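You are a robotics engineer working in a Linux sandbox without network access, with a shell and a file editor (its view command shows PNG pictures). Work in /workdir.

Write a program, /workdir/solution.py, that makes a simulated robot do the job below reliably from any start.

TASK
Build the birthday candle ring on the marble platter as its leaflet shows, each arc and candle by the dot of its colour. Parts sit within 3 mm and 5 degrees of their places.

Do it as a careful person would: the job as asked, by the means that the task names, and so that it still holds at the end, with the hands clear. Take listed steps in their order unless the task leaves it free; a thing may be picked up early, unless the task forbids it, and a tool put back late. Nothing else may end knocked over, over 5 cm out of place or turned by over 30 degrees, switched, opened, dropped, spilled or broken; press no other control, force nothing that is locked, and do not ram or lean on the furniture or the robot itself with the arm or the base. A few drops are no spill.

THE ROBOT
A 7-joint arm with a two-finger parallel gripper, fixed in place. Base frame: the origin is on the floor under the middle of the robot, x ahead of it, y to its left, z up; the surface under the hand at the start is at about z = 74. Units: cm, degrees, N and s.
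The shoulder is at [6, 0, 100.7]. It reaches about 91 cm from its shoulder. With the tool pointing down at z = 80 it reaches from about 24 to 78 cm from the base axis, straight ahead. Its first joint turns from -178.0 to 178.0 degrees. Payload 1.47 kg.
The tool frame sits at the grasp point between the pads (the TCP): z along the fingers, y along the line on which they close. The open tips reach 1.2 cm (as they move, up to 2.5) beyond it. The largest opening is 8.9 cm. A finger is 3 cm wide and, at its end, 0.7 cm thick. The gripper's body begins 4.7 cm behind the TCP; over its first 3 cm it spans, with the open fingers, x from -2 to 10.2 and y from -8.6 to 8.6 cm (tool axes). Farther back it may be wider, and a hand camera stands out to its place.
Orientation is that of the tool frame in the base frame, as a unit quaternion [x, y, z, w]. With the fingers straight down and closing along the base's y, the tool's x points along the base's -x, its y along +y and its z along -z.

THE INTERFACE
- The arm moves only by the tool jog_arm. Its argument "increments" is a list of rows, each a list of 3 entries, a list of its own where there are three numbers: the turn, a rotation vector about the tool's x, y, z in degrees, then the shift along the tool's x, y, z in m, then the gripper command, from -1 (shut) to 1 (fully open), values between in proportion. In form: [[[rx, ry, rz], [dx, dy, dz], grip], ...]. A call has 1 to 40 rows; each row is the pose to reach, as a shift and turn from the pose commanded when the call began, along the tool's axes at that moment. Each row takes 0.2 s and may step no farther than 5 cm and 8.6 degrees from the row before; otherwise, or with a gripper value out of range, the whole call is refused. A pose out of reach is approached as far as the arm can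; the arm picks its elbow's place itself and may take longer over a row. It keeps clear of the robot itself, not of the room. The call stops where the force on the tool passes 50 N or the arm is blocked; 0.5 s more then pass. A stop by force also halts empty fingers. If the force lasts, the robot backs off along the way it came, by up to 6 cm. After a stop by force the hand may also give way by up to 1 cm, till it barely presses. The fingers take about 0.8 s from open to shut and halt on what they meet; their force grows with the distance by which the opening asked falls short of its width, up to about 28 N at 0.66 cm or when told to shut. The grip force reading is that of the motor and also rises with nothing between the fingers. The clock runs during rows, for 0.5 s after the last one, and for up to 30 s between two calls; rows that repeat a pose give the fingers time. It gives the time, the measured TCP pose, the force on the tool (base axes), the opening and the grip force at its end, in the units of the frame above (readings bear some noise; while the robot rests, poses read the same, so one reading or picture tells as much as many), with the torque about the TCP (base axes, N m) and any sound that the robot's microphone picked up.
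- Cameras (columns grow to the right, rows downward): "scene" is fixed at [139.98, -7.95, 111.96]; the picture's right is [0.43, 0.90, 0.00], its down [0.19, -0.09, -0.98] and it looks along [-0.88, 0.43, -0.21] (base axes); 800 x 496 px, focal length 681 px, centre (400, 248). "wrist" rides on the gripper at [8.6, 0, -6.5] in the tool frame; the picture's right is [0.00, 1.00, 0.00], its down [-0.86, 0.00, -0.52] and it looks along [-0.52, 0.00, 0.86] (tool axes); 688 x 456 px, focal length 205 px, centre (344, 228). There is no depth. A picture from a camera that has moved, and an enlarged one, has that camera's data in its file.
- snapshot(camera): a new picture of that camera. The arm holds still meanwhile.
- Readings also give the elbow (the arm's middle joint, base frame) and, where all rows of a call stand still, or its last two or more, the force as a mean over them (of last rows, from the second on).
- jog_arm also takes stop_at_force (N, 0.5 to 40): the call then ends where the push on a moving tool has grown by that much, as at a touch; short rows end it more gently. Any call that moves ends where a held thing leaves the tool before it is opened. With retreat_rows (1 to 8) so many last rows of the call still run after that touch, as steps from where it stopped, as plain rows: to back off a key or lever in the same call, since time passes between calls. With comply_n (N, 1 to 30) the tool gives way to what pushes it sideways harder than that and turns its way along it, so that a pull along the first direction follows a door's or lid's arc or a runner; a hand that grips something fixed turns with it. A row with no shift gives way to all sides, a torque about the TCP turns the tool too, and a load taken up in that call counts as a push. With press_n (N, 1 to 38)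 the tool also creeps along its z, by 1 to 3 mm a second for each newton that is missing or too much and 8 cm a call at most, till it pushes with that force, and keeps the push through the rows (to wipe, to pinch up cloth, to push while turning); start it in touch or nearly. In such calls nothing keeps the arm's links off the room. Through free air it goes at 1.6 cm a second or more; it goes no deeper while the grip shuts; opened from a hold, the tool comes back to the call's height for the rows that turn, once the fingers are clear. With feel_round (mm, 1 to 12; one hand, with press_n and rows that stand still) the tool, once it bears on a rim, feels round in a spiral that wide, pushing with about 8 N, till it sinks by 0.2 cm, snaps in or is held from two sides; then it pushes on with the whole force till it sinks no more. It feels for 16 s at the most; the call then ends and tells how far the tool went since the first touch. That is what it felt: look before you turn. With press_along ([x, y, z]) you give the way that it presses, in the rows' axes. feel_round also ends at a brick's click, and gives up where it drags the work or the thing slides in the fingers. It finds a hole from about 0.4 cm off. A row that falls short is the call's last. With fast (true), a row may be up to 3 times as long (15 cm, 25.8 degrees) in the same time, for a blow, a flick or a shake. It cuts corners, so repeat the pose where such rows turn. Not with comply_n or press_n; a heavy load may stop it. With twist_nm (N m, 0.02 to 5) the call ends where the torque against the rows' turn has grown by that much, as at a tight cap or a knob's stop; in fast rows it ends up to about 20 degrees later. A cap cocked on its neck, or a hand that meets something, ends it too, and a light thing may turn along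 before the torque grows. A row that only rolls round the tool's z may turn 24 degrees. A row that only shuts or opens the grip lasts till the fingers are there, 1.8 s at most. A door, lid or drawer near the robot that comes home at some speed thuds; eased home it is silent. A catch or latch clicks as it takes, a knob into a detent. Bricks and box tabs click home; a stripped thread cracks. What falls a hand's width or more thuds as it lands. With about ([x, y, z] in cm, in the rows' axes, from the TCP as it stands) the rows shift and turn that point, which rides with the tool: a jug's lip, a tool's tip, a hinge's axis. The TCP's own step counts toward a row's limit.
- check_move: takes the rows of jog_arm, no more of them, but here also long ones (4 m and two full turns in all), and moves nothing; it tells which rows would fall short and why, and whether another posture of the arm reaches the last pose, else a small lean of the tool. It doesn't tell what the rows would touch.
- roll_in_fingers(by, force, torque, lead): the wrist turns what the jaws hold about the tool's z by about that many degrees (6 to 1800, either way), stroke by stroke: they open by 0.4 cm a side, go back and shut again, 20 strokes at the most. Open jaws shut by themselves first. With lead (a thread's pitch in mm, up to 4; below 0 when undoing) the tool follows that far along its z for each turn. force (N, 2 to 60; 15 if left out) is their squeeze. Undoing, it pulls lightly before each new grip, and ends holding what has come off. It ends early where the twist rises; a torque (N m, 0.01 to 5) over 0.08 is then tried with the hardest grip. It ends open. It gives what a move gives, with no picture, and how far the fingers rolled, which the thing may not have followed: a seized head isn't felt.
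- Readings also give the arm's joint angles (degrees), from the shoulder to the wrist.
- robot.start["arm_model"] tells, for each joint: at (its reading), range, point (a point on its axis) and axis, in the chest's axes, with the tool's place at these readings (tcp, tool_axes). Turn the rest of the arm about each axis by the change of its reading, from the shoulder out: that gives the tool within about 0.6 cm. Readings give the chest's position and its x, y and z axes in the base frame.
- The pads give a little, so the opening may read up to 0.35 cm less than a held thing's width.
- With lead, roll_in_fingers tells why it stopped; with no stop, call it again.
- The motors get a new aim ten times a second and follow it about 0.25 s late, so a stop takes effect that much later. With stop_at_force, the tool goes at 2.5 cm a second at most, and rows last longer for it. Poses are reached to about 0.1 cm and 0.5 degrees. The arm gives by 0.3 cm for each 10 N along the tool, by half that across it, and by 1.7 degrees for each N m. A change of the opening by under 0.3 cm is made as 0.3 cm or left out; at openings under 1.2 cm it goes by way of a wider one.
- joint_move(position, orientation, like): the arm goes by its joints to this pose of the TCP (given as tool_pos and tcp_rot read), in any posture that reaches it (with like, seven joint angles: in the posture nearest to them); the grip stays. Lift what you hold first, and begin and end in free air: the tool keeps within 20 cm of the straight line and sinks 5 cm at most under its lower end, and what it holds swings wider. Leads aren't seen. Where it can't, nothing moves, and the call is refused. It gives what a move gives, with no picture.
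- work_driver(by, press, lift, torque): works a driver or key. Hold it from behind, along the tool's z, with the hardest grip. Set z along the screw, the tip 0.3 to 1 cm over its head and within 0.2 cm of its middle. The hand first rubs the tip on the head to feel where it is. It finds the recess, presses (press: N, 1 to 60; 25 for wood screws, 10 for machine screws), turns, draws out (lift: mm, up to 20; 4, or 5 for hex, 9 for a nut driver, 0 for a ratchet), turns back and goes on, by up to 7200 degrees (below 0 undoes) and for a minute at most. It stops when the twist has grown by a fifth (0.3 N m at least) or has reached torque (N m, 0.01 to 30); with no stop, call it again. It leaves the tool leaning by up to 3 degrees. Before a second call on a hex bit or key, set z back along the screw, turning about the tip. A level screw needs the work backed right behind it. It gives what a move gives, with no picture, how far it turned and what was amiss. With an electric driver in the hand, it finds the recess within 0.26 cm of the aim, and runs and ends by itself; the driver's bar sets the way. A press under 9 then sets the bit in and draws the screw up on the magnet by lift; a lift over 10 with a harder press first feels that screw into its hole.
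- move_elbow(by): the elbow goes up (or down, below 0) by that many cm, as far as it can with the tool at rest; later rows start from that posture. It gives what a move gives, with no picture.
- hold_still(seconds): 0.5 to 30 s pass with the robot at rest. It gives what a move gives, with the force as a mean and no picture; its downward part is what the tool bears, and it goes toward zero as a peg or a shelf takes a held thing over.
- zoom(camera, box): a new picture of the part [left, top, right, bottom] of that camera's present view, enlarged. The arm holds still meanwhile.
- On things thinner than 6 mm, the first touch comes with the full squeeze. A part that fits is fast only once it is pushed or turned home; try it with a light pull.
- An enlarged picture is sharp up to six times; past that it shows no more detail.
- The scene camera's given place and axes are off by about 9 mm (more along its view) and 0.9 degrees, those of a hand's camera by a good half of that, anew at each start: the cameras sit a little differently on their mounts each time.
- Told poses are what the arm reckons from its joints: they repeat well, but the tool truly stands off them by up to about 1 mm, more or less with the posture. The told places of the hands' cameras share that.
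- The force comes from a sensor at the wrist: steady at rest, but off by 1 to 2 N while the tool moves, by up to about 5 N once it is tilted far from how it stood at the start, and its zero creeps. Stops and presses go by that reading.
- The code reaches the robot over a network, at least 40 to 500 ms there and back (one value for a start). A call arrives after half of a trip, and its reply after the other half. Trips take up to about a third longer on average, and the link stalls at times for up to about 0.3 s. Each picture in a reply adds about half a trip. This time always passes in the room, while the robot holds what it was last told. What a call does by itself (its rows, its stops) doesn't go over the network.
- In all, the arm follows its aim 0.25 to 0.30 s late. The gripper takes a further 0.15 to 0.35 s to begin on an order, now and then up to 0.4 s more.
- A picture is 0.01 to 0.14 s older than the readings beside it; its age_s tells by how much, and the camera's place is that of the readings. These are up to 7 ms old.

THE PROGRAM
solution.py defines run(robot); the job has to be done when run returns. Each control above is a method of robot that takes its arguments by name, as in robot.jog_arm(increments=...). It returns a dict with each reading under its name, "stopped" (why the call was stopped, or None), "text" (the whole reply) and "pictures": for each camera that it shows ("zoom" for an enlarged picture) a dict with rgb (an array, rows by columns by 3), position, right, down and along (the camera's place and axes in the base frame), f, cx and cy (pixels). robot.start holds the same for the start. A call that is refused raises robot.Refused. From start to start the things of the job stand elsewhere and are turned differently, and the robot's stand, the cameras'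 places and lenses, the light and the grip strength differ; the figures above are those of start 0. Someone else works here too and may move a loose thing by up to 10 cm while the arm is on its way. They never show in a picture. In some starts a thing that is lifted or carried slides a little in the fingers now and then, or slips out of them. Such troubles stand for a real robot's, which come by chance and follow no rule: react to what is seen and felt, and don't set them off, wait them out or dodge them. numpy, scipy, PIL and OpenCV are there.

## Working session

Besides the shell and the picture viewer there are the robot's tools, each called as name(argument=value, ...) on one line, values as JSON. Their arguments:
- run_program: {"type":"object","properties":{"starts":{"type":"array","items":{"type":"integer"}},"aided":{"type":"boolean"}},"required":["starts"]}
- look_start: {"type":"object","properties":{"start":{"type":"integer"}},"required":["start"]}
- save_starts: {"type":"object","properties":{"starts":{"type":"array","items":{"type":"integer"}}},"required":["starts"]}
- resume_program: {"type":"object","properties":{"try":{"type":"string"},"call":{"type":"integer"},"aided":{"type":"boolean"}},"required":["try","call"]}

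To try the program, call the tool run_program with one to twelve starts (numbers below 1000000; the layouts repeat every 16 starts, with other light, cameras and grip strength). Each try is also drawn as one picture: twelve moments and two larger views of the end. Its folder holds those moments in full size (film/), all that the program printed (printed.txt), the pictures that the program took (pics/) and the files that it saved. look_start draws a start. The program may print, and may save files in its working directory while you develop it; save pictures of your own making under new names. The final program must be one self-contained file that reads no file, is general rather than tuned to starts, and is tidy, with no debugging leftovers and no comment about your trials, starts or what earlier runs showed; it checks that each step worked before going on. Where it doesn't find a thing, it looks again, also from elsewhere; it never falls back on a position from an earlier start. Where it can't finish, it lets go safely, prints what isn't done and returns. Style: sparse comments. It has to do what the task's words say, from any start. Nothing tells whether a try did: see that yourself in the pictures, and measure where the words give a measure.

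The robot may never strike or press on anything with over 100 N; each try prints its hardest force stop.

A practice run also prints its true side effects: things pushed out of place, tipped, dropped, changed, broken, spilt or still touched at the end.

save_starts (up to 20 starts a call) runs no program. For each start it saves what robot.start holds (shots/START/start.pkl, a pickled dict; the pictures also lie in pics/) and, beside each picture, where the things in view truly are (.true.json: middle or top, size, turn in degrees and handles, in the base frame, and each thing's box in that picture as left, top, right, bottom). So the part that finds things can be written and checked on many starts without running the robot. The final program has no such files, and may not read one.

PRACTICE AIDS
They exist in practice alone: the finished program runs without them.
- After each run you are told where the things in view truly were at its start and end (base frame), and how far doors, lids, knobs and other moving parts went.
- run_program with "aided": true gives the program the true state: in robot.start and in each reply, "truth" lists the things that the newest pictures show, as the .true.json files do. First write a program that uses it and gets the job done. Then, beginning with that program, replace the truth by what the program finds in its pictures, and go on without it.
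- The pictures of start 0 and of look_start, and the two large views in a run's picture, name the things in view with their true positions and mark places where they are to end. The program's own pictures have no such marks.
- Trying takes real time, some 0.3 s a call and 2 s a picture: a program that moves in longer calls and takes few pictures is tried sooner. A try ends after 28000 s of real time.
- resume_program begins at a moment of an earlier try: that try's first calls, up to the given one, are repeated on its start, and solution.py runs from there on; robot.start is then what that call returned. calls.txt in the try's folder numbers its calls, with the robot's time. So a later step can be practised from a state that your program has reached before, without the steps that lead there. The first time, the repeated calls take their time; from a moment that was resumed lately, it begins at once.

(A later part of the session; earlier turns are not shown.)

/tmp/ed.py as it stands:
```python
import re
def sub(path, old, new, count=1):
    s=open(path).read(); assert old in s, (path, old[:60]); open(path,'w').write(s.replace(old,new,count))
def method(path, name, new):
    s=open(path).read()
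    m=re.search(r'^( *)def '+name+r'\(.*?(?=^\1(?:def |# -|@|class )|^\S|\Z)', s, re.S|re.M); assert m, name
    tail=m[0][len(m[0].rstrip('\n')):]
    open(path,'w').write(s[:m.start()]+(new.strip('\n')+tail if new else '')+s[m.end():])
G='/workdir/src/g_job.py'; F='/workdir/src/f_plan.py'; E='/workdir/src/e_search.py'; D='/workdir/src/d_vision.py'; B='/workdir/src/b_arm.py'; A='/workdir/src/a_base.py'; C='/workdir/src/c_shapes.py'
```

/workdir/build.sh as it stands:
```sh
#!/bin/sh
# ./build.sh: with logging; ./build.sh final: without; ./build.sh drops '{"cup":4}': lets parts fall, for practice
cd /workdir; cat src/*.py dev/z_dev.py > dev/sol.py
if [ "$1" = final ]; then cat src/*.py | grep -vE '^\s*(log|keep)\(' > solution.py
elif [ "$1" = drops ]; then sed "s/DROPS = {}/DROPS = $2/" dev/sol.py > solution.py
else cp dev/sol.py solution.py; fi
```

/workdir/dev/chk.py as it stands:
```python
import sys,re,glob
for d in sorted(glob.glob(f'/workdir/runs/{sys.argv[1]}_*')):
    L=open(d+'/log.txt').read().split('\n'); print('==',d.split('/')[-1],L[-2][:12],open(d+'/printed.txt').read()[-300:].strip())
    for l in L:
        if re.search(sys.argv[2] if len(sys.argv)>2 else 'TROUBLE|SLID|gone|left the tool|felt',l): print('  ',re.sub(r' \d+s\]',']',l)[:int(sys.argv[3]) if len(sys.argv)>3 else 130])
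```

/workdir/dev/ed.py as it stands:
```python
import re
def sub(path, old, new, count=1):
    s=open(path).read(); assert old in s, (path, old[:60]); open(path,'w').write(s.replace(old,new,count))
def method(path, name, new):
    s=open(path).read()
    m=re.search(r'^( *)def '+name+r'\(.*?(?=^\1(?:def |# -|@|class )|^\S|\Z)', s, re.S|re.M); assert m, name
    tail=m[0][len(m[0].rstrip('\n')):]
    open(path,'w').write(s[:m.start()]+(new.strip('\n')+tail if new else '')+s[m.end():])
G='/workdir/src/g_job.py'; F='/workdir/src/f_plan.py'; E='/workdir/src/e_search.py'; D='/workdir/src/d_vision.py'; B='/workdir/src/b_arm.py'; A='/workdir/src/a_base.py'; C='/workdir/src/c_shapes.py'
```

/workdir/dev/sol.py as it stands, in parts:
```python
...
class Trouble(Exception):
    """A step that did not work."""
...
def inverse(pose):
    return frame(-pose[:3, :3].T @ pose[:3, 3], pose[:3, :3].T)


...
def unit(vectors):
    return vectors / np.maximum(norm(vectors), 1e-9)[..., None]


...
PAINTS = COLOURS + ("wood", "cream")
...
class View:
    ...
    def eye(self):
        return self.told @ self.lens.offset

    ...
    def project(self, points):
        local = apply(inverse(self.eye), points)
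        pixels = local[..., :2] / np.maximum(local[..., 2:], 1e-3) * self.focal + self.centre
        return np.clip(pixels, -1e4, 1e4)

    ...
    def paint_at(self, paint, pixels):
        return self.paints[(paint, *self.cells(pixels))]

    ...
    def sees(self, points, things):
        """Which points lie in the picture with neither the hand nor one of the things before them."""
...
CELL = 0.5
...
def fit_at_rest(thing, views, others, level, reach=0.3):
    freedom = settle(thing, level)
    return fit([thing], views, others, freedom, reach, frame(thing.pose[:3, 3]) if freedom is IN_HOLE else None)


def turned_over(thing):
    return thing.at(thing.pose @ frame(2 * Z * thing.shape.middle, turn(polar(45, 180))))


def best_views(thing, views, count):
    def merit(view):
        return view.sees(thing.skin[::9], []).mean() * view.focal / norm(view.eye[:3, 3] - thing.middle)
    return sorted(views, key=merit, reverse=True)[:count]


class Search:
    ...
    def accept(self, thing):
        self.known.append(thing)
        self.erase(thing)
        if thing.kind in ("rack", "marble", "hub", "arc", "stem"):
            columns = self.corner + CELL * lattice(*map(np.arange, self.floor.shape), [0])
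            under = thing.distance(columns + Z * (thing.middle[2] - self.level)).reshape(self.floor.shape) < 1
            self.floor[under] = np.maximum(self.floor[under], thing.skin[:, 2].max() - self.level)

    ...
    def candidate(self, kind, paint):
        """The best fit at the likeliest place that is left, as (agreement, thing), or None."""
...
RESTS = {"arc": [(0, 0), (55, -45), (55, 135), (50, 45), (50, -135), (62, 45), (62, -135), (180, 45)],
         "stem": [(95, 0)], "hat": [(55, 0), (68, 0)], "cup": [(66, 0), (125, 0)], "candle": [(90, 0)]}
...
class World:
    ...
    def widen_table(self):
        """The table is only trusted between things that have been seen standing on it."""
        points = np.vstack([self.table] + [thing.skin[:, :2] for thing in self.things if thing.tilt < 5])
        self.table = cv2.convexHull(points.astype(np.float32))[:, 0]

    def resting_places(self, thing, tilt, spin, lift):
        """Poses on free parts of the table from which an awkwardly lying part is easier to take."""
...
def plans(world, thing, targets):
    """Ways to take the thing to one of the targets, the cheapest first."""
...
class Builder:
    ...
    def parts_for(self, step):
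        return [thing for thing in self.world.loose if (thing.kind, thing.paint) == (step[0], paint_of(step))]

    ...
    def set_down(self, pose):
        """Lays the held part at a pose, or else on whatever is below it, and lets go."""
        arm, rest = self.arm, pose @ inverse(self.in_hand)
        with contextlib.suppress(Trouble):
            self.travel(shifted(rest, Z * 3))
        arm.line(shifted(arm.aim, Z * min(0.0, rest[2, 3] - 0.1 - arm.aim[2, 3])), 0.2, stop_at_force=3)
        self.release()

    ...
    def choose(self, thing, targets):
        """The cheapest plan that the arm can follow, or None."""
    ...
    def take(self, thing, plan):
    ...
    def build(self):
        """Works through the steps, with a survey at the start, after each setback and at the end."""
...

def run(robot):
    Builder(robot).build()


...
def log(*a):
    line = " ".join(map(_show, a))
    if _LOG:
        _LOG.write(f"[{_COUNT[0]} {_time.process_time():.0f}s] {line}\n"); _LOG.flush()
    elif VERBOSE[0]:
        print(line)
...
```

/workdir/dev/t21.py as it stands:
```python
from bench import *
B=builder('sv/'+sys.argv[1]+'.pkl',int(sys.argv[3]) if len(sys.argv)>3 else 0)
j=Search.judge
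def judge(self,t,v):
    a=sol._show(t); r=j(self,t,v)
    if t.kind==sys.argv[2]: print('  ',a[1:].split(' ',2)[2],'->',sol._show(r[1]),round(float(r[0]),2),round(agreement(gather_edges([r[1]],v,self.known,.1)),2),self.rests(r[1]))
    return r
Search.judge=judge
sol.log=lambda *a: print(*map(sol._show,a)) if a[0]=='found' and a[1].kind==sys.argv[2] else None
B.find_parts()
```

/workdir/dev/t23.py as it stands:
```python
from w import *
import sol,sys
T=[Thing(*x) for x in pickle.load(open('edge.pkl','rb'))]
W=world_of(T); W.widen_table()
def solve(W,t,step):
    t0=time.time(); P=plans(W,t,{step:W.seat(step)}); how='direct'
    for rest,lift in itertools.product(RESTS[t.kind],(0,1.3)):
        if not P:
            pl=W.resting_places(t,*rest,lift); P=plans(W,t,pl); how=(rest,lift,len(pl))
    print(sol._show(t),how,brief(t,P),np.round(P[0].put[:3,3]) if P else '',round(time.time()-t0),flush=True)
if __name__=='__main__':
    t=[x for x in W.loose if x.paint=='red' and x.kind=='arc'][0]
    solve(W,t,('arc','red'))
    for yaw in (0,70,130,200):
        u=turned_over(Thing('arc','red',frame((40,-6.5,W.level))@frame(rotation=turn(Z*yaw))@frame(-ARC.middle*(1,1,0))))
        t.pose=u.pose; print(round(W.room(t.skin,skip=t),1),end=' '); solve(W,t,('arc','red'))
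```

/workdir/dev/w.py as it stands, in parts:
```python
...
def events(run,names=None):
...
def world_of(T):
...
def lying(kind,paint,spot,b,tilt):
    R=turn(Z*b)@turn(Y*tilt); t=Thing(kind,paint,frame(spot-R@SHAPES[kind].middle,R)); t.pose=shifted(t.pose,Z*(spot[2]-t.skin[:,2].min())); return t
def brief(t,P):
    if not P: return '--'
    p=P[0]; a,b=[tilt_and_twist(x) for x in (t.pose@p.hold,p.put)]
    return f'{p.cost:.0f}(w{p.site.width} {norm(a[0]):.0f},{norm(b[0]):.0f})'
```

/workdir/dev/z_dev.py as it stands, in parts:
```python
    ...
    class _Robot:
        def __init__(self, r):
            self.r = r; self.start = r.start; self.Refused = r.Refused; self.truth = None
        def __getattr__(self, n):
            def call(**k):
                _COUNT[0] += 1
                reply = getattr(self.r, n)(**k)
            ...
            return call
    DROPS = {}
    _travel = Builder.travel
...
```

resume_program(try="015_start29", call=85)

```text
start 29: the program crashed; ended at 132 s after 13 calls; force stops 0; side effects: none; picture: runs/016_start29/film.png
truly, at the start (base frame, cm): round marble platter middle [44.2, -23.7, 75.7], turned -86.0 degrees; red wooden arc middle [43.3, -2.6, 75.0], turned -51.0 degrees; brass candle cup middle [26.6, -50.6, 75.4], turned 84.0 degrees; red candle middle [39.3, -46.5, 80.0], turned -87.0 degrees; yellow wooden arc middle [27.3, -1.2, 75.0], turned -45.0 degrees; brass candle cup middle [21.7, -34.4, 75.4], turned -169.0 degrees; yellow candle middle [48.5, -46.1, 80.0], turned -87.0 degrees; green wooden arc middle [54.7, 2.5, 75.0], turned -20.0 degrees; brass candle cup middle [28.6, -32.1, 75.4], turned -111.0 degrees; green candle middle [34.7, -46.8, 80.0], turned -87.0 degrees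; blue wooden arc middle [34.2, -2.9, 75.0], turned -55.0 degrees; brass candle cup middle [28.8, -24.6, 75.4], turned 167.0 degrees; blue candle middle [43.9, -46.3, 80.0], turned -87.0 degrees; toadstool stem middle [59.6, -41.1, 75.6], turned -70.0 degrees; toadstool hat middle [24.7, -17.0, 75.2], turned 128.0 degrees; candle ring leaflet middle [71.5, -27.3, 87.3], turned -91.0 degrees
truly, at the end (base frame, cm): round marble platter middle [44.2, -23.7, 75.7], turned -86.0 degrees; red wooden arc middle [48.3, -8.2, 77.6], turned -120.0 degrees; brass candle cup middle [26.6, -50.6, 75.4], turned 84.0 degrees; red candle middle [39.3, -46.5, 80.0], turned -87.0 degrees; yellow wooden arc middle [48.2, -18.6, 77.0], turned 4.0 degrees; brass candle cup middle [21.7, -34.4, 75.4], turned -169.0 degrees; yellow candle middle [48.5, -46.1, 80.0], turned -87.0 degrees; green wooden arc middle [54.7, 2.5, 75.0], turned -20.0 degrees; brass candle cup middle [28.6, -32.1, 75.4], turned -111.0 degrees; green candle middle [34.7, -46.8, 80.0], turned -87.0 degrees; blue wooden arc middle [34.2, -2.9, 75.0], turned -55.0 degrees; brass candle cup middle [28.8, -24.6, 75.4], turned 167.0 degrees; blue candle middle [43.9, -46.3, 80.0], turned -87.0 degrees; toadstool stem middle [59.6, -41.1, 75.6], turned -70.0 degrees; toadstool hat middle [24.7, -17.0, 75.2], turned 128.0 degrees; candle rack middle [43.9, -43.5, 75.0], turned -87.0 degrees
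Traceback (most recent call last):
  File "solution.py", line 1746, in run
    _run(_Robot(robot))
    ~~~~^^^^^^^^^^^^^^^
  File "solution.py", line 1676, in run
    Builder(robot).build()
    ~~~~~~~~~~~~~~~~~~~~^^
  File "solution.py", line 1660, in build
    self.survey()
    ~~~~~~~~~~~^^
  File "solution.py", line 1312, in survey
    self.views = self.circle(world.platter[1], 17, (-100, 100, 0), 3)
                 ~~~~~~~~~~~^^^^^^^^^^^^^^^^^^^^^^^^^^^^^^^^^^^^^^^^^
  File "solution.py", line 1257, in circle
    views.append(self.close_view(thing.skin, margin))
                 ~~~~~~~~~~~~~~~^^^^^^^^^^^^^^^^^^^^
  File "solution.py", line 1233, in close_view
    whole = self.view(self.robot.start["pictures"][camera], camera)
                      ~~~~~~~~~~~~~~~~~~~~~~~~~~~~^^^^^^^^
KeyError: 'wrist'
```

```bash
cd /workdir/dev && export OMP_NUM_THREADS=1 OPENBLAS_NUM_THREADS=1 && python3 - <<'E'
from ed import *
Z='/workdir/dev/z_dev.py'
sub(Z,"self.Refused = r.Refused; self.truth = None\n","""self.Refused = r.Refused; self.truth = None
            if "wrist" not in r.start["pictures"] or "scene" not in r.start["pictures"]:
                self.start = {**r.start, "pictures": {c: r.snapshot(camera=c)["pictures"][c] for c in ("wrist", "scene")}}
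""")
E
cd ..; ./build.sh; cd dev; python3 t21.py 015_start21_084 cup 1 | sed -n '/found <yellow cup \[44/,$p' | cut -c1-100 | head -24
```

```text
found <yellow cup [44.69,47.92,74.6] t0.0 b45> 0.93
   [61.22,70.55,73.95] t0.0 b0> -> <yellow cup [61.65,70.72,73.88] t0.0 b-44> 0.44 0.36 True
   [61.65,70.72,76.58] t180.0 b136> -> <yellow cup [61.66,71.0,76.59] t171.2 b-84> 0.39 0.39 True
   [60.85,70.55,75.03] t30.0 b0> -> <yellow cup [60.85,70.55,75.03] t30.0 b0> 0.0 0.35 False
   [60.16,70.45,76.27] t120.0 b0> -> <yellow cup [60.15,70.05,75.98] t114.4 b6> 0.38 0.38 True
   [62.79,71.73,74.42] t60.0 b-131> -> <yellow cup [62.93,71.28,74.35] t61.3 b-134> 0.39 0.39 True
   [61.27,69.59,75.65] t118.7 b46> -> <yellow cup [61.33,69.29,75.84] t121.3 b57> 0.26 0.4 True
   [64.62,71.75,74.35] t0.0 b0> -> <yellow cup [64.08,72.09,74.28] t0.0 b-140> 0.18 0.3 True
   [65.85,71.72,75.77] t120.0 b164> -> <yellow cup [65.64,71.56,76.11] t121.4 b168> 0.27 0.4 True
   [64.16,70.64,75.1] t90.0 b55> -> <yellow cup [64.16,70.64,75.1] t90.0 b55> 0.0 0.33 True
   [63.14,72.68,76.17] t120.0 b-33> -> <yellow cup [63.14,72.68,76.17] t120.0 b-33> 0.0 0.27 True
   [68.02,72.05,74.05] t0.0 b0> -> <yellow cup [67.67,72.34,74.0] t0.0 b-93> 0.08 0.26 True
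   [67.16,70.64,75.1] t90.0 b55> -> <yellow cup [67.16,70.64,75.1] t90.0 b55> 0.0 0.36 True
   [68.85,71.12,76.67] t120.0 b164> -> <yellow cup [68.85,71.12,76.67] t120.0 b164> 0.0 0.39 False
   [68.5,70.48,75.4] t90.0 b111> -> <yellow cup [68.5,70.48,75.4] t90.0 b111> 0.0 0.31 True
   [4.82,35.65,76.25] t0.0 b0> -> <yellow cup [4.7,35.87,75.88] t4.3 b-50> 0.48 0.43 True
   [4.83,35.71,78.57] t175.7 b130> -> <yellow cup [4.95,35.6,78.98] t170.8 b142> 0.45 0.45 True
   [4.55,36.65,79.17] t150.0 b0> -> <yellow cup [4.26,36.35,78.88] t147.6 b-6> 0.24 0.36 True
   [5.83,35.94,77.1] t90.0 b-138> -> <yellow cup [6.01,36.0,77.26] t93.9 b-136> 0.41 0.41 True
   [5.46,35.63,77.97] t150.0 b-120> -> <yellow cup [5.46,35.63,77.97] t150.0 b-120> 0.0 0.42 False
   [4.06,34.13,77.08] t86.1 b44> -> <yellow cup [4.01,34.21,77.13] t83.1 b38> 0.39 0.39 True
   [12.72,37.15,75.95] t0.0 b0> -> <yellow cup [12.35,37.04,75.68] t0.0 b-124> 0.34 0.39 True
   [12.35,37.04,78.38] t180.0 b56> -> <yellow cup [12.43,37.24,78.71] t172.5 b-105> 0.13 0.38 True
   [11.99,36.56,76.13] t30.0 b60> -> <yellow cup [11.99,36.56,76.13] t30.0 b60> 0.0 0.35 True
```

```bash
cd /workdir/dev && export OMP_NUM_THREADS=1 OPENBLAS_NUM_THREADS=1 && python3 - <<'E'
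from ed import *
method(E,'find','''    def recount(self, paint):
        """Counts the votes for a paint anew, allowing for what the known things hide or account for."""
        index = PAINTS.index(paint)
        cells = np.argwhere(self.votes[index] > 0.2)
        places, votes, seen = self.corner + CELL * cells, 0.0, 0.0
        for view in self.views:
            shown, beyond = view.sees(places, self.known), places + 10 * unit(places - view.eye[:3, 3])
            unexplained = view.sees(beyond, [thing for thing in self.known if thing.paint == paint])
            votes = votes + shown * view.paint_at(index, view.project(places)) * np.where(unexplained, 1.0, 0.4)
            seen = seen + shown
        self.votes[index][tuple(cells.T)] = votes / np.maximum(seen, 2.5)

    def find(self, kind, paint):
        """A thing of that kind and paint. If none is sure, the likeliest fits are noted as doubts."""
        untouched, found = self.votes[PAINTS.index(paint)].copy(), []
        for attempt in range(10):
            if attempt == 3:
                self.votes[PAINTS.index(paint)] = untouched
                self.recount(paint)
            found += filter(None, [self.candidate(kind, paint)])
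            if found and found[-1][0] > 0.75:
                break
        self.votes[PAINTS.index(paint)] = untouched
        score, thing = max(found, key=first, default=(0.0, None))
        if score < 0.58:
            self.doubts += list(dict.fromkeys([thing, found[0][1]])) if found else []
            return None
        fit_at_rest(thing, best_views(thing, self.views, 6), self.known, self.level)
        log("found", thing, score, attempt)
        self.accept(thing)
        return thing
''')
E
cd ..; ./build.sh; cd dev; time python3 t21.py 015_start21_084 cup 1 | grep found
```

```text
found <yellow cup [42.08,31.73,73.9] t0.0 b37> 0.94 0
found <yellow cup [52.73,33.91,74.53] t63.3 b-91> 0.85 0
found <yellow cup [44.69,47.92,74.6] t0.0 b45> 0.93 0
found <yellow cup [54.43,47.31,73.9] t0.0 b44> 0.84 3
real	0m16.856s
user	0m17.480s
sys	0m0.312s
```

resume_program(try="015_start29", call=85)

```text
start 29: the program ran to its end; ended at 809 s after 522 calls; force stops 0; side effects: none; picture: runs/017_start29/film.png
truly, at the start (base frame, cm): round marble platter middle [44.2, -23.7, 75.7], turned -86.0 degrees; red wooden arc middle [43.3, -2.6, 75.0], turned -51.0 degrees; brass candle cup middle [26.6, -50.6, 75.4], turned 84.0 degrees; red candle middle [39.3, -46.5, 80.0], turned -87.0 degrees; yellow wooden arc middle [27.3, -1.2, 75.0], turned -45.0 degrees; brass candle cup middle [21.7, -34.4, 75.4], turned -169.0 degrees; yellow candle middle [48.5, -46.1, 80.0], turned -87.0 degrees; green wooden arc middle [54.7, 2.5, 75.0], turned -20.0 degrees; brass candle cup middle [28.6, -32.1, 75.4], turned -111.0 degrees; green candle middle [34.7, -46.8, 80.0], turned -87.0 degrees; blue wooden arc middle [34.2, -2.9, 75.0], turned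 -55.0 degrees; brass candle cup middle [28.8, -24.6, 75.4], turned 167.0 degrees; blue candle middle [43.9, -46.3, 80.0], turned -87.0 degrees; toadstool stem middle [59.6, -41.1, 75.6], turned -70.0 degrees; toadstool hat middle [24.7, -17.0, 75.2], turned 128.0 degrees; candle ring leaflet middle [71.5, -27.3, 87.3], turned -91.0 degrees
truly, at the end (base frame, cm): round marble platter middle [44.2, -23.7, 75.7], turned -87.0 degrees; red wooden arc middle [49.4, -27.6, 77.0], turned -87.0 degrees; brass candle cup middle [39.1, -29.5, 78.0], turned 36.0 degrees; red candle middle [50.0, -28.8, 82.5], turned -74.0 degrees; yellow wooden arc middle [48.2, -18.6, 77.0], turned 3.0 degrees; brass candle cup middle [50.0, -28.8, 78.0], turned -147.0 degrees; yellow candle middle [49.4, -18.0, 82.5], turned -74.0 degrees; green wooden arc middle [39.0, -19.8, 77.0], turned 93.0 degrees; brass candle cup middle [38.5, -18.6, 78.0], turned -86.0 degrees; green candle middle [38.5, -18.6, 82.5], turned -68.0 degrees; blue wooden arc middle [40.2, -28.9, 77.0], turned -176.0 degrees; brass candle cup middle [49.4, -18.0, 78.0], turned -153.0 degrees; blue candle middle [39.2, -29.6, 82.5], turned -72.0 degrees; toadstool stem middle [44.2, -23.7, 79.0], turned 88.0 degrees; toadstool hat middle [44.2, -23.7, 82.3], turned 141.0 degrees; candle rack middle [43.9, -43.5, 75.0], turned -87.0 degrees
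```

```bash
cd /workdir && python3 dev/chk.py 017 'TROUBLE|gone|felt|(PLAN|found|examined).*(red arc|stem)' 150
```

```text
== 017_start29 [520 83s] sw 
   [51] found <red arc [50.07,-6.98,83.71] t111.6 b-119> 0.86 0
   [51] found <cream stem [56.85,-41.62,74.9] t74.8 b13> 0.81 0
   [64] examined 0.81 <red arc [50.16,-7.06,83.81] t112.3 b-119> 0.69 <red arc [51.92,-7.64,83.05] t67.7 b109>
   [66] PLAN <red arc [50.16,-7.06,83.81] t112.3 b-119> 9 4.03 3.55 [25.0,-96.0] [36.0,33.0]
   [81] TROUBLE [('arc', 'red')] the part could only be laid down elsewhere
   [113] found <red arc [48.8,-9.62,74.04] t0.0 b66> 0.88 0
   [113] found <cream stem [56.9,-41.62,74.86] t75.1 b13> 0.78 0
   [115] PLAN <red arc [48.8,-9.62,74.04] t0.0 b66> ('arc', 'red') 5.89 5.89 [0.0,32.0] [0.0,-92.0]
   [155] felt [-0.11,-0.03,-0.16] [-0.83,0.91,7.29] [-0.5, 0.3, -0.2] [-0.06, -0.05, -0.17]
   [194] examined 0.89 <cream stem [56.83,-41.6,74.96] t74.9 b12> 0.52 <cream stem [62.6,-40.44,76.09] t97.3 b-170>
   [196] PLAN <cream stem [56.83,-41.6,74.96] t74.9 b12> 0 10.05 4.30 [21.0,-132.0] [5.0,-70.0]
   [211] TROUBLE [('stem', None)] the part could only be laid down elsewhere
   [243] found <cream stem [50.92,-4.53,75.72] t97.6 b107> 0.86 0
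   [255] examined 0.93 <cream stem [50.92,-4.58,75.63] t94.9 b107> 0.39 <cream stem [49.39,1.03,75.01] t83.9 b-77>
   [257] PLAN <cream stem [50.92,-4.58,75.63] t94.9 b107> ('stem', None) 13.29 4.25 [47.0,-72.0] [48.0,-4.0]
```

```bash
cd /workdir/dev && python3 - <<'E'
from ed import *
Z='/workdir/dev/z_dev.py'
sub(Z,"    def run(robot):\n","""    FLIPS = {}
    _carry = Builder.carry_out
    def _flipping(self, steps):
        key = steps[0][0] if steps[0][0] in ("cup", "hat", "stem") else " ".join(steps[0])
        parts = [p for p in self.parts_for(steps[0]) if p.tilt < 10]
        if FLIPS.get(key, 0) > 0 and parts and self.setbacks == 0:
            FLIPS[key] -= 1
            thing, plan = parts[0], None
            true = thing.pose
            if thing.kind == "arc":
                thing.pose = turned_over(thing).pose
            rests = {"arc": RESTS["arc"][3:7], "hat": [(130, 0), (115, 0)], "cup": [(125, 0), (112, 0)], "candle": [(90, 0)], "stem": [(95, 0)]}[thing.kind]
            for rest, lift in itertools.product(rests, (0.0, 1.3)):
                plan = plan or self.choose(thing, self.world.resting_places(thing, *rest, lift))
            pretended, thing.pose = thing.pose, true
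            log("TEST FLIP", thing, bool(plan))
            if plan:
                self.take(thing, plan._replace(hold=inverse(true) @ pretended @ plan.hold))
                self.set_down(plan.put @ self.in_hand)
                self.setbacks = -1 if FLIPS[key] == 0 else 0
                raise Trouble("test flip")
        _carry(self, steps)
    Builder.carry_out = _flipping
    def run(robot):
""")
sub('/workdir/build.sh','else cp','''elif [ "$1" = flips ]; then sed "s/FLIPS = {}/FLIPS = $2/" dev/sol.py > solution.py
else cp''')
E
cd ..; ./build.sh flips '{"arc yellow":1,"arc blue":1,"hat":1,"cup":1,"candle red":1}'; grep -n 'FLIPS =' solution.py
```

```text
1759:    FLIPS = {"arc yellow":1,"arc blue":1,"hat":1,"cup":1,"candle red":1}
```

run_program(starts=[8,20])

```text
start 8: the program ran to its end; ended at 1311 s after 788 calls; force stops 0; side effects: none; picture: runs/018_start8/film.png
truly, at the start (base frame, cm): round marble platter middle [31.5, 48.3, 75.7], turned 3.0 degrees; red wooden arc middle [10.8, 47.9, 75.0], turned 45.0 degrees; brass candle cup middle [38.7, 30.6, 75.4], turned -38.0 degrees; red candle middle [55.3, 38.3, 80.0], turned 0.0 degrees; yellow wooden arc middle [10.6, 32.2, 75.0], turned 42.0 degrees; brass candle cup middle [60.3, 37.8, 75.4], turned -96.0 degrees; yellow candle middle [55.3, 47.5, 80.0], turned 0.0 degrees; green wooden arc middle [8.5, 55.7, 75.0], turned 50.0 degrees; brass candle cup middle [59.8, 26.9, 75.4], turned 32.0 degrees; green candle middle [55.3, 33.7, 80.0], turned 0.0 degrees; blue wooden arc middle [9.7, 38.5, 75.0], turned 39.0 degrees; brass candle cup middle [58.4, 59.7, 75.4], turned -23.0 degrees; blue candle middle [55.3, 42.9, 80.0], turned 0.0 degrees; toadstool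 stem middle [54.6, 66.8, 76.9], turned 32.0 degrees; toadstool hat middle [27.0, 31.1, 75.2], turned -17.0 degrees; candle rack middle [52.5, 43.0, 75.0], turned 0.0 degrees
truly, at the end (base frame, cm): round marble platter middle [31.5, 48.3, 75.7], turned 3.0 degrees; red wooden arc middle [35.5, 53.5, 77.0], turned 3.0 degrees; brass candle cup middle [25.7, 53.6, 78.0], turned -8.0 degrees; red candle middle [36.8, 54.1, 82.5], turned 163.0 degrees; yellow wooden arc middle [26.4, 52.4, 77.0], turned 93.0 degrees; brass candle cup middle [37.2, 43.3, 78.0], turned 134.0 degrees; yellow candle middle [25.8, 53.5, 82.5], turned 12.0 degrees; green wooden arc middle [27.5, 43.2, 77.0], turned -177.0 degrees; brass candle cup middle [26.4, 42.7, 78.0], turned 12.0 degrees; green candle middle [26.4, 42.7, 82.5], turned 4.0 degrees; blue wooden arc middle [36.6, 44.4, 77.0], turned -87.0 degrees; brass candle cup middle [36.7, 54.1, 78.0], turned -20.0 degrees; blue candle middle [37.2, 43.3, 82.5], turned 10.0 degrees; toadstool stem middle [31.5, 48.4, 79.0], turned 13.0 degrees; toadstool hat middle [31.5, 48.4, 82.3], turned -3.0 degrees; candle rack middle [52.5, 43.0, 75.0], turned 0.0 degrees

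start 20: the program ran to its end; ended at 985 s after 683 calls; force stops 0; side effects: none; picture: runs/018_start20/film.png
truly, at the start (base frame, cm): round marble platter middle [40.8, -31.8, 75.7], turned -86.0 degrees; red wooden arc middle [43.0, -6.0, 75.0], turned -74.0 degrees; brass candle cup middle [56.7, -50.9, 75.4], turned -60.0 degrees; red candle middle [33.3, -55.3, 80.0], turned -90.0 degrees; yellow wooden arc middle [27.6, -10.6, 75.0], turned -41.0 degrees; brass candle cup middle [23.6, -39.3, 75.4], turned -95.0 degrees; yellow candle middle [42.5, -55.3, 80.0], turned -90.0 degrees; green wooden arc middle [52.5, -7.5, 75.0], turned -34.0 degrees; brass candle cup middle [37.9, -49.7, 76.0], turned -90.0 degrees; green candle middle [28.7, -55.3, 80.0], turned -90.0 degrees; blue wooden arc middle [35.1, -11.2, 75.0], turned -45.0 degrees; brass candle cup middle [21.9, -46.3, 75.4], turned -39.0 degrees; blue candle middle [37.9, -55.3, 80.0], turned -90.0 degrees; toadstool stem middle [56.8, -43.4, 76.9], turned 76.0 degrees; toadstool hat middle [24.6, -24.5, 75.2], turned -86.0 degrees; candle rack middle [38.0, -52.5, 75.0], turned -90.0 degrees
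truly, at the end (base frame, cm): round marble platter middle [40.8, -31.8, 75.7], turned -86.0 degrees; red wooden arc middle [46.0, -35.7, 77.0], turned -86.0 degrees; brass candle cup middle [46.7, -36.9, 78.0], turned -107.0 degrees; red candle middle [46.7, -36.8, 82.5], turned -173.0 degrees; yellow wooden arc middle [44.7, -26.6, 77.0], turned 5.0 degrees; brass candle cup middle [45.9, -26.0, 78.0], turned -59.0 degrees; yellow candle middle [46.0, -26.0, 82.5], turned -92.0 degrees; green wooden arc middle [35.6, -28.0, 77.0], turned 94.0 degrees; brass candle cup middle [35.9, -37.7, 78.0], turned -55.0 degrees; green candle middle [35.1, -26.9, 82.5], turned -99.0 degrees; blue wooden arc middle [37.0, -37.0, 77.0], turned -176.0 degrees; brass candle cup middle [35.1, -26.9, 78.0], turned -5.0 degrees; blue candle middle [35.9, -37.7, 82.5], turned -106.0 degrees; toadstool stem middle [40.8, -31.9, 79.0], turned 70.0 degrees; toadstool hat middle [40.8, -31.8, 82.3], turned -68.0 degrees; candle rack middle [38.0, -52.5, 75.0], turned -90.0 degrees
```

```bash
cd /workdir && python3 dev/chk.py 018 'TROUBLE(?!.*test flip)|gone|felt|TEST|PLAN.* t[1-9][0-9]' 125
```

```text
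== 018_start20 [683 275s] s 
   [51] TEST FLIP <yellow arc [21.18,-11.44,74.0] t0.0 b-41> True
   [139] felt [-0.13,0.01,-0.03] [-0.09,-0.57,7.22] [0.0, -0.1, -0.5] [-0.11, 0.05, -0.52]
   [146] TEST FLIP <blue arc [28.64,-11.65,74.0] t0.0 b-45> True
   [206] PLAN <blue arc [34.32,-16.44,75.99] t179.9 b67> 11 14.48 5.95 [66.0,-27.0] [67.0,-31.0]
   [223] TROUBLE [('arc', 'blue')] the part could only be laid down elsewhere
   [323] TEST FLIP <red hat [24.58,-25.71,74.0] t0.0 b102> False
   [345] TEST FLIP <yellow cup [23.64,-39.3,74.0] t0.0 b68> False
   [462] TEST FLIP <red candle [33.33,-55.27,74.55] t0.1 b30> True
   [522] PLAN <red candle [29.87,-39.1,74.59] t90.1 b-174> 0 3.80 2.70 [0.0,72.0] [0.0,72.0]
   [535] TROUBLE [('candle', 'red')] the part could only be laid down elsewhere
   [581] PLAN <red candle [29.93,-39.49,74.6] t90.1 b-175> ('candle', 'red') 11.56 2.70 [60.0,74.0] [30.0,43.0]
== 018_start8 [788 333s] s 
   [54] TEST FLIP <yellow arc [10.7,25.79,73.97] t0.0 b42> True
   [115] PLAN <yellow arc [17.9,41.37,75.96] t179.8 b-32> 10 16.46 5.35 [58.0,-71.0] [61.0,115.0]
   [130] TROUBLE [('arc', 'yellow')] the part could only be laid down elsewhere
   [176] PLAN <yellow arc [12.11,32.94,83.71] t90.2 b12> 6 3.80 3.55 [6.0,-67.0] [35.0,90.0]
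   [191] TROUBLE [('arc', 'yellow')] the part could only be laid down elsewhere
   [270] TEST FLIP <blue arc [9.59,32.28,73.97] t0.0 b40> True
   [330] PLAN <blue arc [10.4,45.8,75.95] t179.9 b-55> 12 12.87 5.95 [66.0,-97.0] [52.0,2.0]
   [345] TROUBLE [('arc', 'blue')] the part could only be laid down elsewhere
   [443] TEST FLIP <red hat [27.0,31.14,73.97] t0.0 b-52> False
   [465] TEST FLIP <yellow cup [38.73,30.69,73.97] t0.0 b113> False
   [545] TROUBLE [('cup', 'yellow')] the fingers did not close on the part
   [625] TEST FLIP <red candle [55.51,38.28,74.52] t0.9 b161> True
   [685] PLAN <red candle [37.61,37.09,74.58] t90.2 b-65> ('candle', 'red') 11.84 2.70 [60.0,74.0] [30.0,-74.0]
```

```bash
cd /workdir/dev && export OMP_NUM_THREADS=1 OPENBLAS_NUM_THREADS=1 && cat > t24.py <<'E'
from w import *
import sol
from t23 import solve
L=list(events('018_start8',['look']))
W0=world_of(L[0].others+[L[0].thing]); W0.widen_table()
e=[x for x in L if x.thing.kind=='hat'][0]
W=world_of(e.others+[e.thing]); W.table=W0.table; t=e.thing
for tilt,lift in ((115,1.3),(115,3),(105,3)):
    pl=W.resting_places(t,tilt,0,lift); print(tilt,lift,len(pl),brief(t,plans(W,t,pl)))
for kind,tilts in (('hat',(180,160,140,100)),('cup',(180,125))):
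  t=[x for x in W.loose if x.kind==kind][0]; p0=t.pose
  for tilt in tilts:
    for spot,b in (((27,31),0),((12,42),200)):
        t.pose=lying(kind,t.paint,np.array([*spot,W.level]),b,tilt).pose
        solve(W,t,(kind,None if kind=='hat' else 'red'))
  t.pose=p0
E
python3 t24.py;  awk -F'[][ ]' '($2>=536 && $2<=546)' ../runs/018_start8/log.txt | cut -c1-150; grep '^\[57.* found <yellow cup' ../runs/018_start8/log.txt
```

```text
115 1.3 5 --
115 3 5 --
105 3 5 10(w4.98 54,51)
<red hat [27.0,31.0,76.37] t180.0 b0> ((68, 0), 1.3, 5) 14(w4.98 66,46) [18. 36. 79.] 18
<red hat [12.0,42.0,76.37] t180.0 b-160> ((68, 0), 1.3, 5) 14(w4.98 66,46) [18. 36. 79.] 16
<red hat [26.59,31.0,76.49] t160.0 b0> ((55, 0), 0, 5) 24(w4.98 41,65) [18. 36. 77.] 6
<red hat [12.39,42.14,76.49] t160.0 b-160> ((55, 0), 0, 5) 13(w4.98 64,41) [18. 35. 78.] 5
<red hat [26.23,31.0,76.64] t140.0 b0> ((55, 0), 0, 5) 10(w4.98 50,35) [19. 35. 77.] 3
<red hat [12.72,42.26,76.64] t140.0 b-160> ((55, 0), 0, 5) 9(w4.98 50,45) [10. 40. 78.] 1
<red hat [25.82,31.0,76.57] t100.0 b0> direct 12(w4.98 46,54) [32. 48. 84.] 1
<red hat [13.11,42.4,76.57] t100.0 b-160> direct 11(w4.98 52,48) [31. 49. 84.] 1
<yellow cup [27.0,31.0,76.67] t180.0 b0> ((125, 0), 1.3, 4) --  23
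<yellow cup [12.0,42.0,76.67] t180.0 b-160> ((125, 0), 0, 4) 10(w3.2 48,7) [11. 41. 77.] 12
<yellow cup [25.89,31.0,76.21] t125.0 b0> ((66, 0), 1.3, 4) 29(w3.2 22,42) [39. 34. 78.] 20
<yellow cup [13.04,42.38,76.21] t125.0 b-160> ((66, 0), 0, 4) 9(w3.2 41,18) [10. 41. 77.] 4
[536 205s] swung [59,1,6,117,0,62,0] [64,1,0,117,0,62,0] [-0.01,-0.02,0.02]r[-0.1,-0.1,0.2]
[536 205s] sits ('cup', 'green') 0.93 0.03 0.07
[538 205s] PLAN <yellow cup [38.73,30.69,73.97] t0.0 b113> ('cup', 'yellow') 5.30 3.10 [0.0,-5.0] [0.0,3.0]
[540 205s] joints [52,9,-9,132,2,39,3] [12.69,7.18,128.79] [38.73,30.69,82.3]
[541 205s] look <yellow cup [38.74,30.67,73.97] t0.0 b127> 0.91 [0.0,-0.02,-0.0]
[544 205s] at grasp [0.01,0.01,-0.04]r[0.1,0.0,-0.2] [-0.5,0.3,0.0]
[545 205s] gap 0.00 [-0.56,0.23,0.01]
[545 205s] TROUBLE [('cup', 'yellow')] the fingers did not close on the part
[578 214s] found <yellow cup [30.77,30.26,73.97] t0.0 b-104> 0.90 0
```

```bash
cd /workdir && sed -i 's/"hat": \[(130, 0), (115, 0)\], "cup": \[(125, 0), (112, 0)\]/"hat": [(110, 0), (105, 0)], "cup": [(108, 0), (100, 0)]/; s/itertools.product(rests, (0.0, 1.3))/itertools.product(rests, (1.3, 2.5))/' dev/z_dev.py && ./build.sh flips '{"hat":1,"cup":1}' && sed -i 's/DROPS = {}/DROPS = {"candle":3,"arc":2}/' solution.py && grep -nE 'FLIPS =|DROPS =' solution.py
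```

```text
1744:    DROPS = {"candle":3,"arc":2}
1759:    FLIPS = {"hat":1,"cup":1}
```

run_program(starts=[9,23,28])

```text
start 9: the program ran to its end; ended at 2419 s after 1639 calls; force stops 0; side effects: cr hat on the floor; picture: runs/019_start9/film.png
truly, at the start (base frame, cm): round marble platter middle [28.4, 52.9, 75.7], turned 7.0 degrees; red wooden arc middle [5.7, 53.3, 75.0], turned 42.0 degrees; brass candle cup middle [38.1, 36.7, 75.4], turned 53.0 degrees; red candle middle [50.3, 43.3, 80.0], turned 0.0 degrees; yellow wooden arc middle [6.5, 36.4, 75.0], turned 44.0 degrees; brass candle cup middle [51.0, 65.6, 75.4], turned 63.0 degrees; yellow candle middle [50.3, 52.5, 80.0], turned 0.0 degrees; green wooden arc middle [7.1, 60.2, 75.0], turned 17.0 degrees; brass candle cup middle [30.1, 34.7, 75.4], turned -53.0 degrees; green candle middle [50.3, 38.7, 80.0], turned 0.0 degrees; blue wooden arc middle [5.9, 43.3, 75.0], turned 45.0 degrees; brass candle cup middle [45.0, 66.3, 75.4], turned -132.0 degrees; blue candle middle [50.3, 47.9, 80.0], turned 0.0 degrees; toadstool stem middle [56.2, 49.9, 76.9], turned -85.0 degrees; toadstool hat middle [19.0, 34.5, 75.2], turned -162.0 degrees; candle rack middle [47.5, 48.0, 75.0], turned 0.0 degrees
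truly, at the end (base frame, cm): round marble platter middle [28.4, 52.9, 75.7], turned 7.0 degrees; red wooden arc middle [32.1, 58.3, 77.0], turned 7.0 degrees; brass candle cup middle [22.4, 57.7, 78.0], turned 71.0 degrees; red candle middle [33.3, 59.0, 82.5], turned 24.0 degrees; yellow wooden arc middle [23.0, 56.5, 77.0], turned 97.0 degrees; brass candle cup middle [33.3, 59.0, 78.0], turned 61.0 degrees; yellow candle middle [20.8, 34.7, 74.6], turned -132.0 degrees; green wooden arc middle [24.8, 47.5, 77.0], turned -173.0 degrees; brass candle cup middle [23.7, 46.8, 78.0], turned -52.0 degrees; green candle middle [23.7, 46.9, 82.5], turned 21.0 degrees; blue wooden arc middle [33.9, 49.3, 77.0], turned -83.0 degrees; brass candle cup middle [34.5, 48.3, 78.0], turned -126.0 degrees; blue candle middle [34.5, 48.3, 82.5], turned -85.0 degrees; toadstool stem middle [28.4, 52.9, 79.0], turned 162.0 degrees; toadstool hat middle [84.4, -58.1, 1.2], turned 158.0 degrees; candle rack middle [47.6, 47.9, 75.0], turned 0.0 degrees
Not done: toadstool hat (the part is not to be seen).
Not done: candle by the yellow dot (the part could only be laid down elsewhere).

start 23: the program ran to its end; ended at 1177 s after 869 calls; force stops 0; side effects: none; picture: runs/019_start23/film.png
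truly, at the start (base frame, cm): round marble platter middle [40.1, -33.6, 75.7], turned -86.0 degrees; red wooden arc middle [44.5, -10.6, 75.0], turned -59.0 degrees; brass candle cup middle [23.3, -46.4, 75.4], turned 58.0 degrees; red candle middle [33.3, -55.3, 80.0], turned -90.0 degrees; yellow wooden arc middle [28.0, -9.3, 75.0], turned -52.0 degrees; brass candle cup middle [59.4, -50.5, 75.4], turned 176.0 degrees; yellow candle middle [42.5, -55.3, 80.0], turned -90.0 degrees; green wooden arc middle [50.9, -9.7, 75.0], turned -32.0 degrees; brass candle cup middle [24.0, -40.3, 75.4], turned 135.0 degrees; green candle middle [28.7, -55.3, 80.0], turned -90.0 degrees; blue wooden arc middle [34.1, -11.0, 75.0], turned -53.0 degrees; brass candle cup middle [55.9, -38.4, 75.4], turned -136.0 degrees; blue candle middle [37.9, -55.3, 80.0], turned -90.0 degrees; toadstool stem middle [54.2, -60.5, 76.9], turned 62.0 degrees; toadstool hat middle [23.2, -32.0, 75.2], turned 167.0 degrees; candle rack middle [38.0, -52.5, 75.0], turned -90.0 degrees
truly, at the end (base frame, cm): round marble platter middle [40.1, -33.6, 75.7], turned -86.0 degrees; red wooden arc middle [45.2, -37.6, 77.0], turned -86.0 degrees; brass candle cup middle [34.9, -39.4, 78.0], turned 49.0 degrees; red candle middle [45.9, -38.8, 82.5], turned -67.0 degrees; yellow wooden arc middle [43.9, -28.5, 77.0], turned 4.0 degrees; brass candle cup middle [45.9, -38.8, 78.0], turned -148.0 degrees; yellow candle middle [45.1, -28.0, 82.5], turned -83.0 degrees; green wooden arc middle [34.9, -29.8, 77.0], turned 94.0 degrees; brass candle cup middle [34.2, -28.6, 78.0], turned 165.0 degrees; green candle middle [34.2, -28.6, 82.5], turned -77.0 degrees; blue wooden arc middle [36.1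, -38.9, 77.0], turned -176.0 degrees; brass candle cup middle [45.1, -27.9, 78.0], turned 122.0 degrees; blue candle middle [34.9, -39.4, 82.5], turned 118.0 degrees; toadstool stem middle [40.1, -33.7, 79.0], turned 64.0 degrees; toadstool hat middle [40.1, -33.7, 82.3], turned -172.0 degrees; candle rack middle [38.0, -52.5, 75.0], turned -90.0 degrees

start 28: the program ran to its end; ended at 553 s after 367 calls; force stops 0; side effects: none; picture: runs/019_start28/film.png
truly, at the start (base frame, cm): round marble platter middle [28.2, 45.5, 75.7], turned 0.0 degrees; red wooden arc middle [6.0, 47.9, 75.0], turned 42.0 degrees; brass candle cup middle [46.6, 70.1, 75.4], turned -134.0 degrees; red candle middle [50.3, 38.3, 80.0], turned 0.0 degrees; yellow wooden arc middle [6.2, 32.3, 75.0], turned 45.0 degrees; brass candle cup middle [55.5, 38.6, 75.4], turned -142.0 degrees; yellow candle middle [50.3, 47.5, 80.0], turned 0.0 degrees; green wooden arc middle [3.0, 55.9, 75.0], turned 39.0 degrees; brass candle cup middle [35.9, 61.9, 75.4], turned 160.0 degrees; green candle middle [50.3, 33.7, 80.0], turned 0.0 degrees; blue wooden arc middle [2.8, 39.1, 75.0], turned 30.0 degrees; brass candle cup middle [54.4, 50.5, 75.4], turned -113.0 degrees; blue candle middle [50.3, 42.9, 80.0], turned 0.0 degrees; toadstool stem middle [36.2, 29.0, 76.9], turned -57.0 degrees; toadstool hat middle [28.1, 30.1, 75.2], turned 102.0 degrees
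truly, at the end (base frame, cm): round marble platter middle [28.2, 45.5, 75.7], turned 0.0 degrees; red wooden arc middle [20.0, 49.4, 79.0], turned 15.0 degrees; brass candle cup middle [46.6, 70.1, 75.4], turned -134.0 degrees; red candle middle [50.3, 38.3, 80.0], turned 0.0 degrees; yellow wooden arc middle [23.0, 50.0, 77.0], turned 96.0 degrees; brass candle cup middle [55.5, 38.6, 75.4], turned -142.0 degrees; yellow candle middle [50.3, 47.5, 80.0], turned 0.0 degrees; green wooden arc middle [3.0, 55.9, 75.0], turned 39.0 degrees; brass candle cup middle [35.9, 61.9, 75.4], turned 160.0 degrees; green candle middle [50.3, 33.7, 80.0], turned 0.0 degrees; blue wooden arc middle [2.8, 39.1, 75.0], turned 30.0 degrees; brass candle cup middle [54.4, 50.5, 75.4], turned -113.0 degrees; blue candle middle [50.3, 42.9, 80.0], turned 0.0 degrees; toadstool stem middle [36.2, 29.0, 76.9], turned -57.0 degrees; toadstool hat middle [28.1, 30.1, 75.2], turned 102.0 degrees; candle rack middle [47.5, 43.0, 75.0], turned 0.0 degrees
Not done: arc by the yellow dot (the platter is not to be seen).
Not done: arc by the red dot (the platter is not to be seen).
Not done: arc by the blue dot (the platter is not to be seen).
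Not done: arc by the green dot (the platter is not to be seen).
Not done: toadstool stem (the platter is not to be seen).
Not done: toadstool hat (the platter is not to be seen).
Not done: cup by the yellow dot (the platter is not to be seen).
Not done: cup by the red dot (the platter is not to be seen).
Not done: cup by the blue dot (the platter is not to be seen).
Not done: cup by the green dot (the platter is not to be seen).
Not done: candle by the yellow dot (the platter is not to be seen).
Not done: candle by the red dot (the platter is not to be seen).
Not done: candle by the blue dot (the platter is not to be seen).
Not done: candle by the green dot (the platter is not to be seen).
```

```bash
cd /workdir && python3 dev/chk.py 019 'TROUBLE(?!.*test (flip|drop))(?!.*not to be seen)|gone|TEST|PLAN.* t[1-9][0-9]' 120 | grep -v 'Not done' | sed 's/the part could only be laid down elsewhere/laid/' | awk '!/laid/' | cut -c1-125; grep -E 'tracked|sits' runs/019_start28/log.txt | head -10; grep -E ' check' runs/019_start9/log.txt | cut -c1-260 | tail -3
```

```text
== 019_start23 [869 203s] s 
   [59] TEST DROP <yellow arc [22.78,-11.22,78.02] t0.2 b-47>
   [127] TEST DROP <red arc [38.33,-13.03,80.04] t0.0 b-64>
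   [256] TEST FLIP <red hat [23.09,-32.0,73.94] t0.0 b139> True
   [262] TROUBLE [('hat', None)] the fingers met something on their way down
   [318] TEST FLIP <yellow cup [55.8,-38.42,73.94] t0.0 b-9> True
   [379] PLAN <yellow cup [51.38,-17.46,74.56] t64.6 b-54> ('cup', 'yellow') 6.90 3.10 [29.0,-30.0] [36.0,-7.0]
   [481] TEST DROP <yellow candle [43.35,-44.8,79.42] t0.4 b-25>
   [550] TEST DROP <red candle [40.69,-45.32,80.08] t0.2 b-92>
   [619] TEST DROP <blue candle [37.34,-53.32,78.1] t0.1 b32>
   [672] PLAN <blue candle [38.28,-55.92,76.88] t105.9 b-79> 1 11.95 2.70 [14.0,-22.0] [18.0,-107.0]
   [732] PLAN <blue candle [30.56,-19.51,74.51] t90.1 b-157> 1 3.82 2.70 [0.0,73.0] [0.0,73.0]
   [790] PLAN <blue candle [30.58,-19.68,74.55] t90.0 b-157> ('candle', 'blue') 11.26 2.70 [60.0,75.0] [30.0,6.0]
== 019_start28 [367 310s] s (the platter is not to be seen).
   [59] TEST DROP <yellow arc [10.85,29.11,78.03] t0.2 b52>
   [129] TEST DROP <red arc [17.88,42.92,80.17] t0.1 b22>
   [200] TROUBLE [('arc', 'red')] the part does not go into its seat
   [59] TEST DROP <yellow arc [10.62,33.25,77.97] t0.2 b53>
   [107] PLAN <yellow arc [13.56,34.24,72.08] t26.7 b65> ('arc', 'yellow') 6.55 5.89 [27.0,-58.0] [0.0,-21.0]
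   [139] TEST DROP <red arc [7.58,47.02,77.97] t0.3 b39>
   [270] TEST FLIP <red hat [19.08,34.48,73.95] t0.0 b118> True
   [333] PLAN <red hat [21.57,34.35,76.4] t179.1 b148> 1 11.81 6.48 [65.0,-70.0] [46.0,67.0]
   [608] TEST FLIP <yellow cup [30.14,34.73,73.95] t0.0 b-174> True
   [687] PLAN <yellow cup [19.95,36.95,74.67] t65.4 b-0> ('cup', 'green') 7.69 3.10 [29.0,116.0] [36.0,2.0]
   [789] TEST DROP <yellow candle [44.32,53.47,77.93] t0.4 b-86>
   [857] PLAN <yellow candle [57.34,47.26,74.49] t90.0 b63> 1 12.41 2.70 [18.0,18.0] [18.0,-107.0]
   [863] TROUBLE [('candle', 'yellow')] the fingers met something on their way down
   [925] PLAN <yellow candle [57.35,47.28,74.52] t90.2 b63> 1 12.44 2.70 [18.0,18.0] [18.0,-107.0]
   [931] TROUBLE [('candle', 'yellow')] the fingers met something on their way down
   [987] PLAN <yellow candle [57.33,47.27,74.44] t89.9 b63> 1 13.38 2.70 [12.0,18.0] [12.0,-109.0]
   [992] TROUBLE [('candle', 'yellow')] the fingers met something on their way down
   [1053] PLAN <yellow candle [57.35,47.29,74.49] t90.1 b63> 1 12.44 2.70 [18.0,18.0] [18.0,-107.0]
   [1058] TROUBLE [('candle', 'yellow')] the fingers met something on their way down
   [1119] PLAN <yellow candle [57.34,47.28,74.48] t90.2 b63> 1 13.43 2.70 [12.0,18.0] [12.0,-109.0]
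   [1193] TEST DROP <red candle [47.21,46.02,78.94] t0.3 b-148>
   [1282] TEST DROP <blue candle [36.65,48.06,81.15] t0.2 b117>
   [1344] PLAN <blue candle [57.31,43.34,74.46] t90.0 b59> 3 13.23 2.70 [12.0,17.0] [12.0,107.0]
   [1412] PLAN <blue candle [11.61,45.94,74.53] t90.2 b-161> 3 3.79 2.70 [0.0,-72.0] [0.0,-72.0]
   [1482] PLAN <blue candle [11.33,46.47,74.55] t90.2 b-161> 4 3.76 2.70 [0.0,-72.0] [0.0,-72.0]
   [1550] PLAN <blue candle [11.27,44.62,74.6] t90.2 b-161> ('candle', 'blue') 12.42 2.70 [60.0,-74.0] [30.0,-51.0]
[47 2s] tracked 0.77 [28.2,45.53,74.0]r[0.0,0.0,134.6]
[94 33s] tracked 0.83 [28.25,45.49,74.0]r[-0.0,-0.0,134.4]
[118 49s] sits ('arc', 'yellow') 0.66 0.29 1.69
[164 51s] tracked 0.66 [28.25,45.46,74.0]r[-0.0,-0.0,134.4]
[164 52s] sits ('arc', 'yellow') 0.57 0.02 0.93
[237 100s] tracked 0.56 [28.26,45.52,74.0]r[-0.0,-0.0,134.5]
[237 100s] sits ('arc', 'yellow') 0.58 0.37 6.23
[276 213s] tracked 0.50 [28.23,45.53,74.0]r[-0.0,-0.0,134.3]
[319 303s] tracked 0.38 [28.23,45.58,74.0]r[-0.0,-0.0,134.3]
[319 305s] tracked 0.38 [28.23,45.58,74.0]r[-0.0,-0.0,134.3]
[268 66s] check would fall short: row 14 (row 14: the arm would meet the robot's body; short by 0.7 cm and 0.0 degrees; another posture of the arm reaches the last pose)
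[279 66s] check would fall short: row 3, 21, 22, 23, 24, 25, 26 (row 3: joint 7 at its end (1 is at the shoulder); short by 0.3 cm and 6.0 degrees; another posture of the arm reaches the last pose)
```

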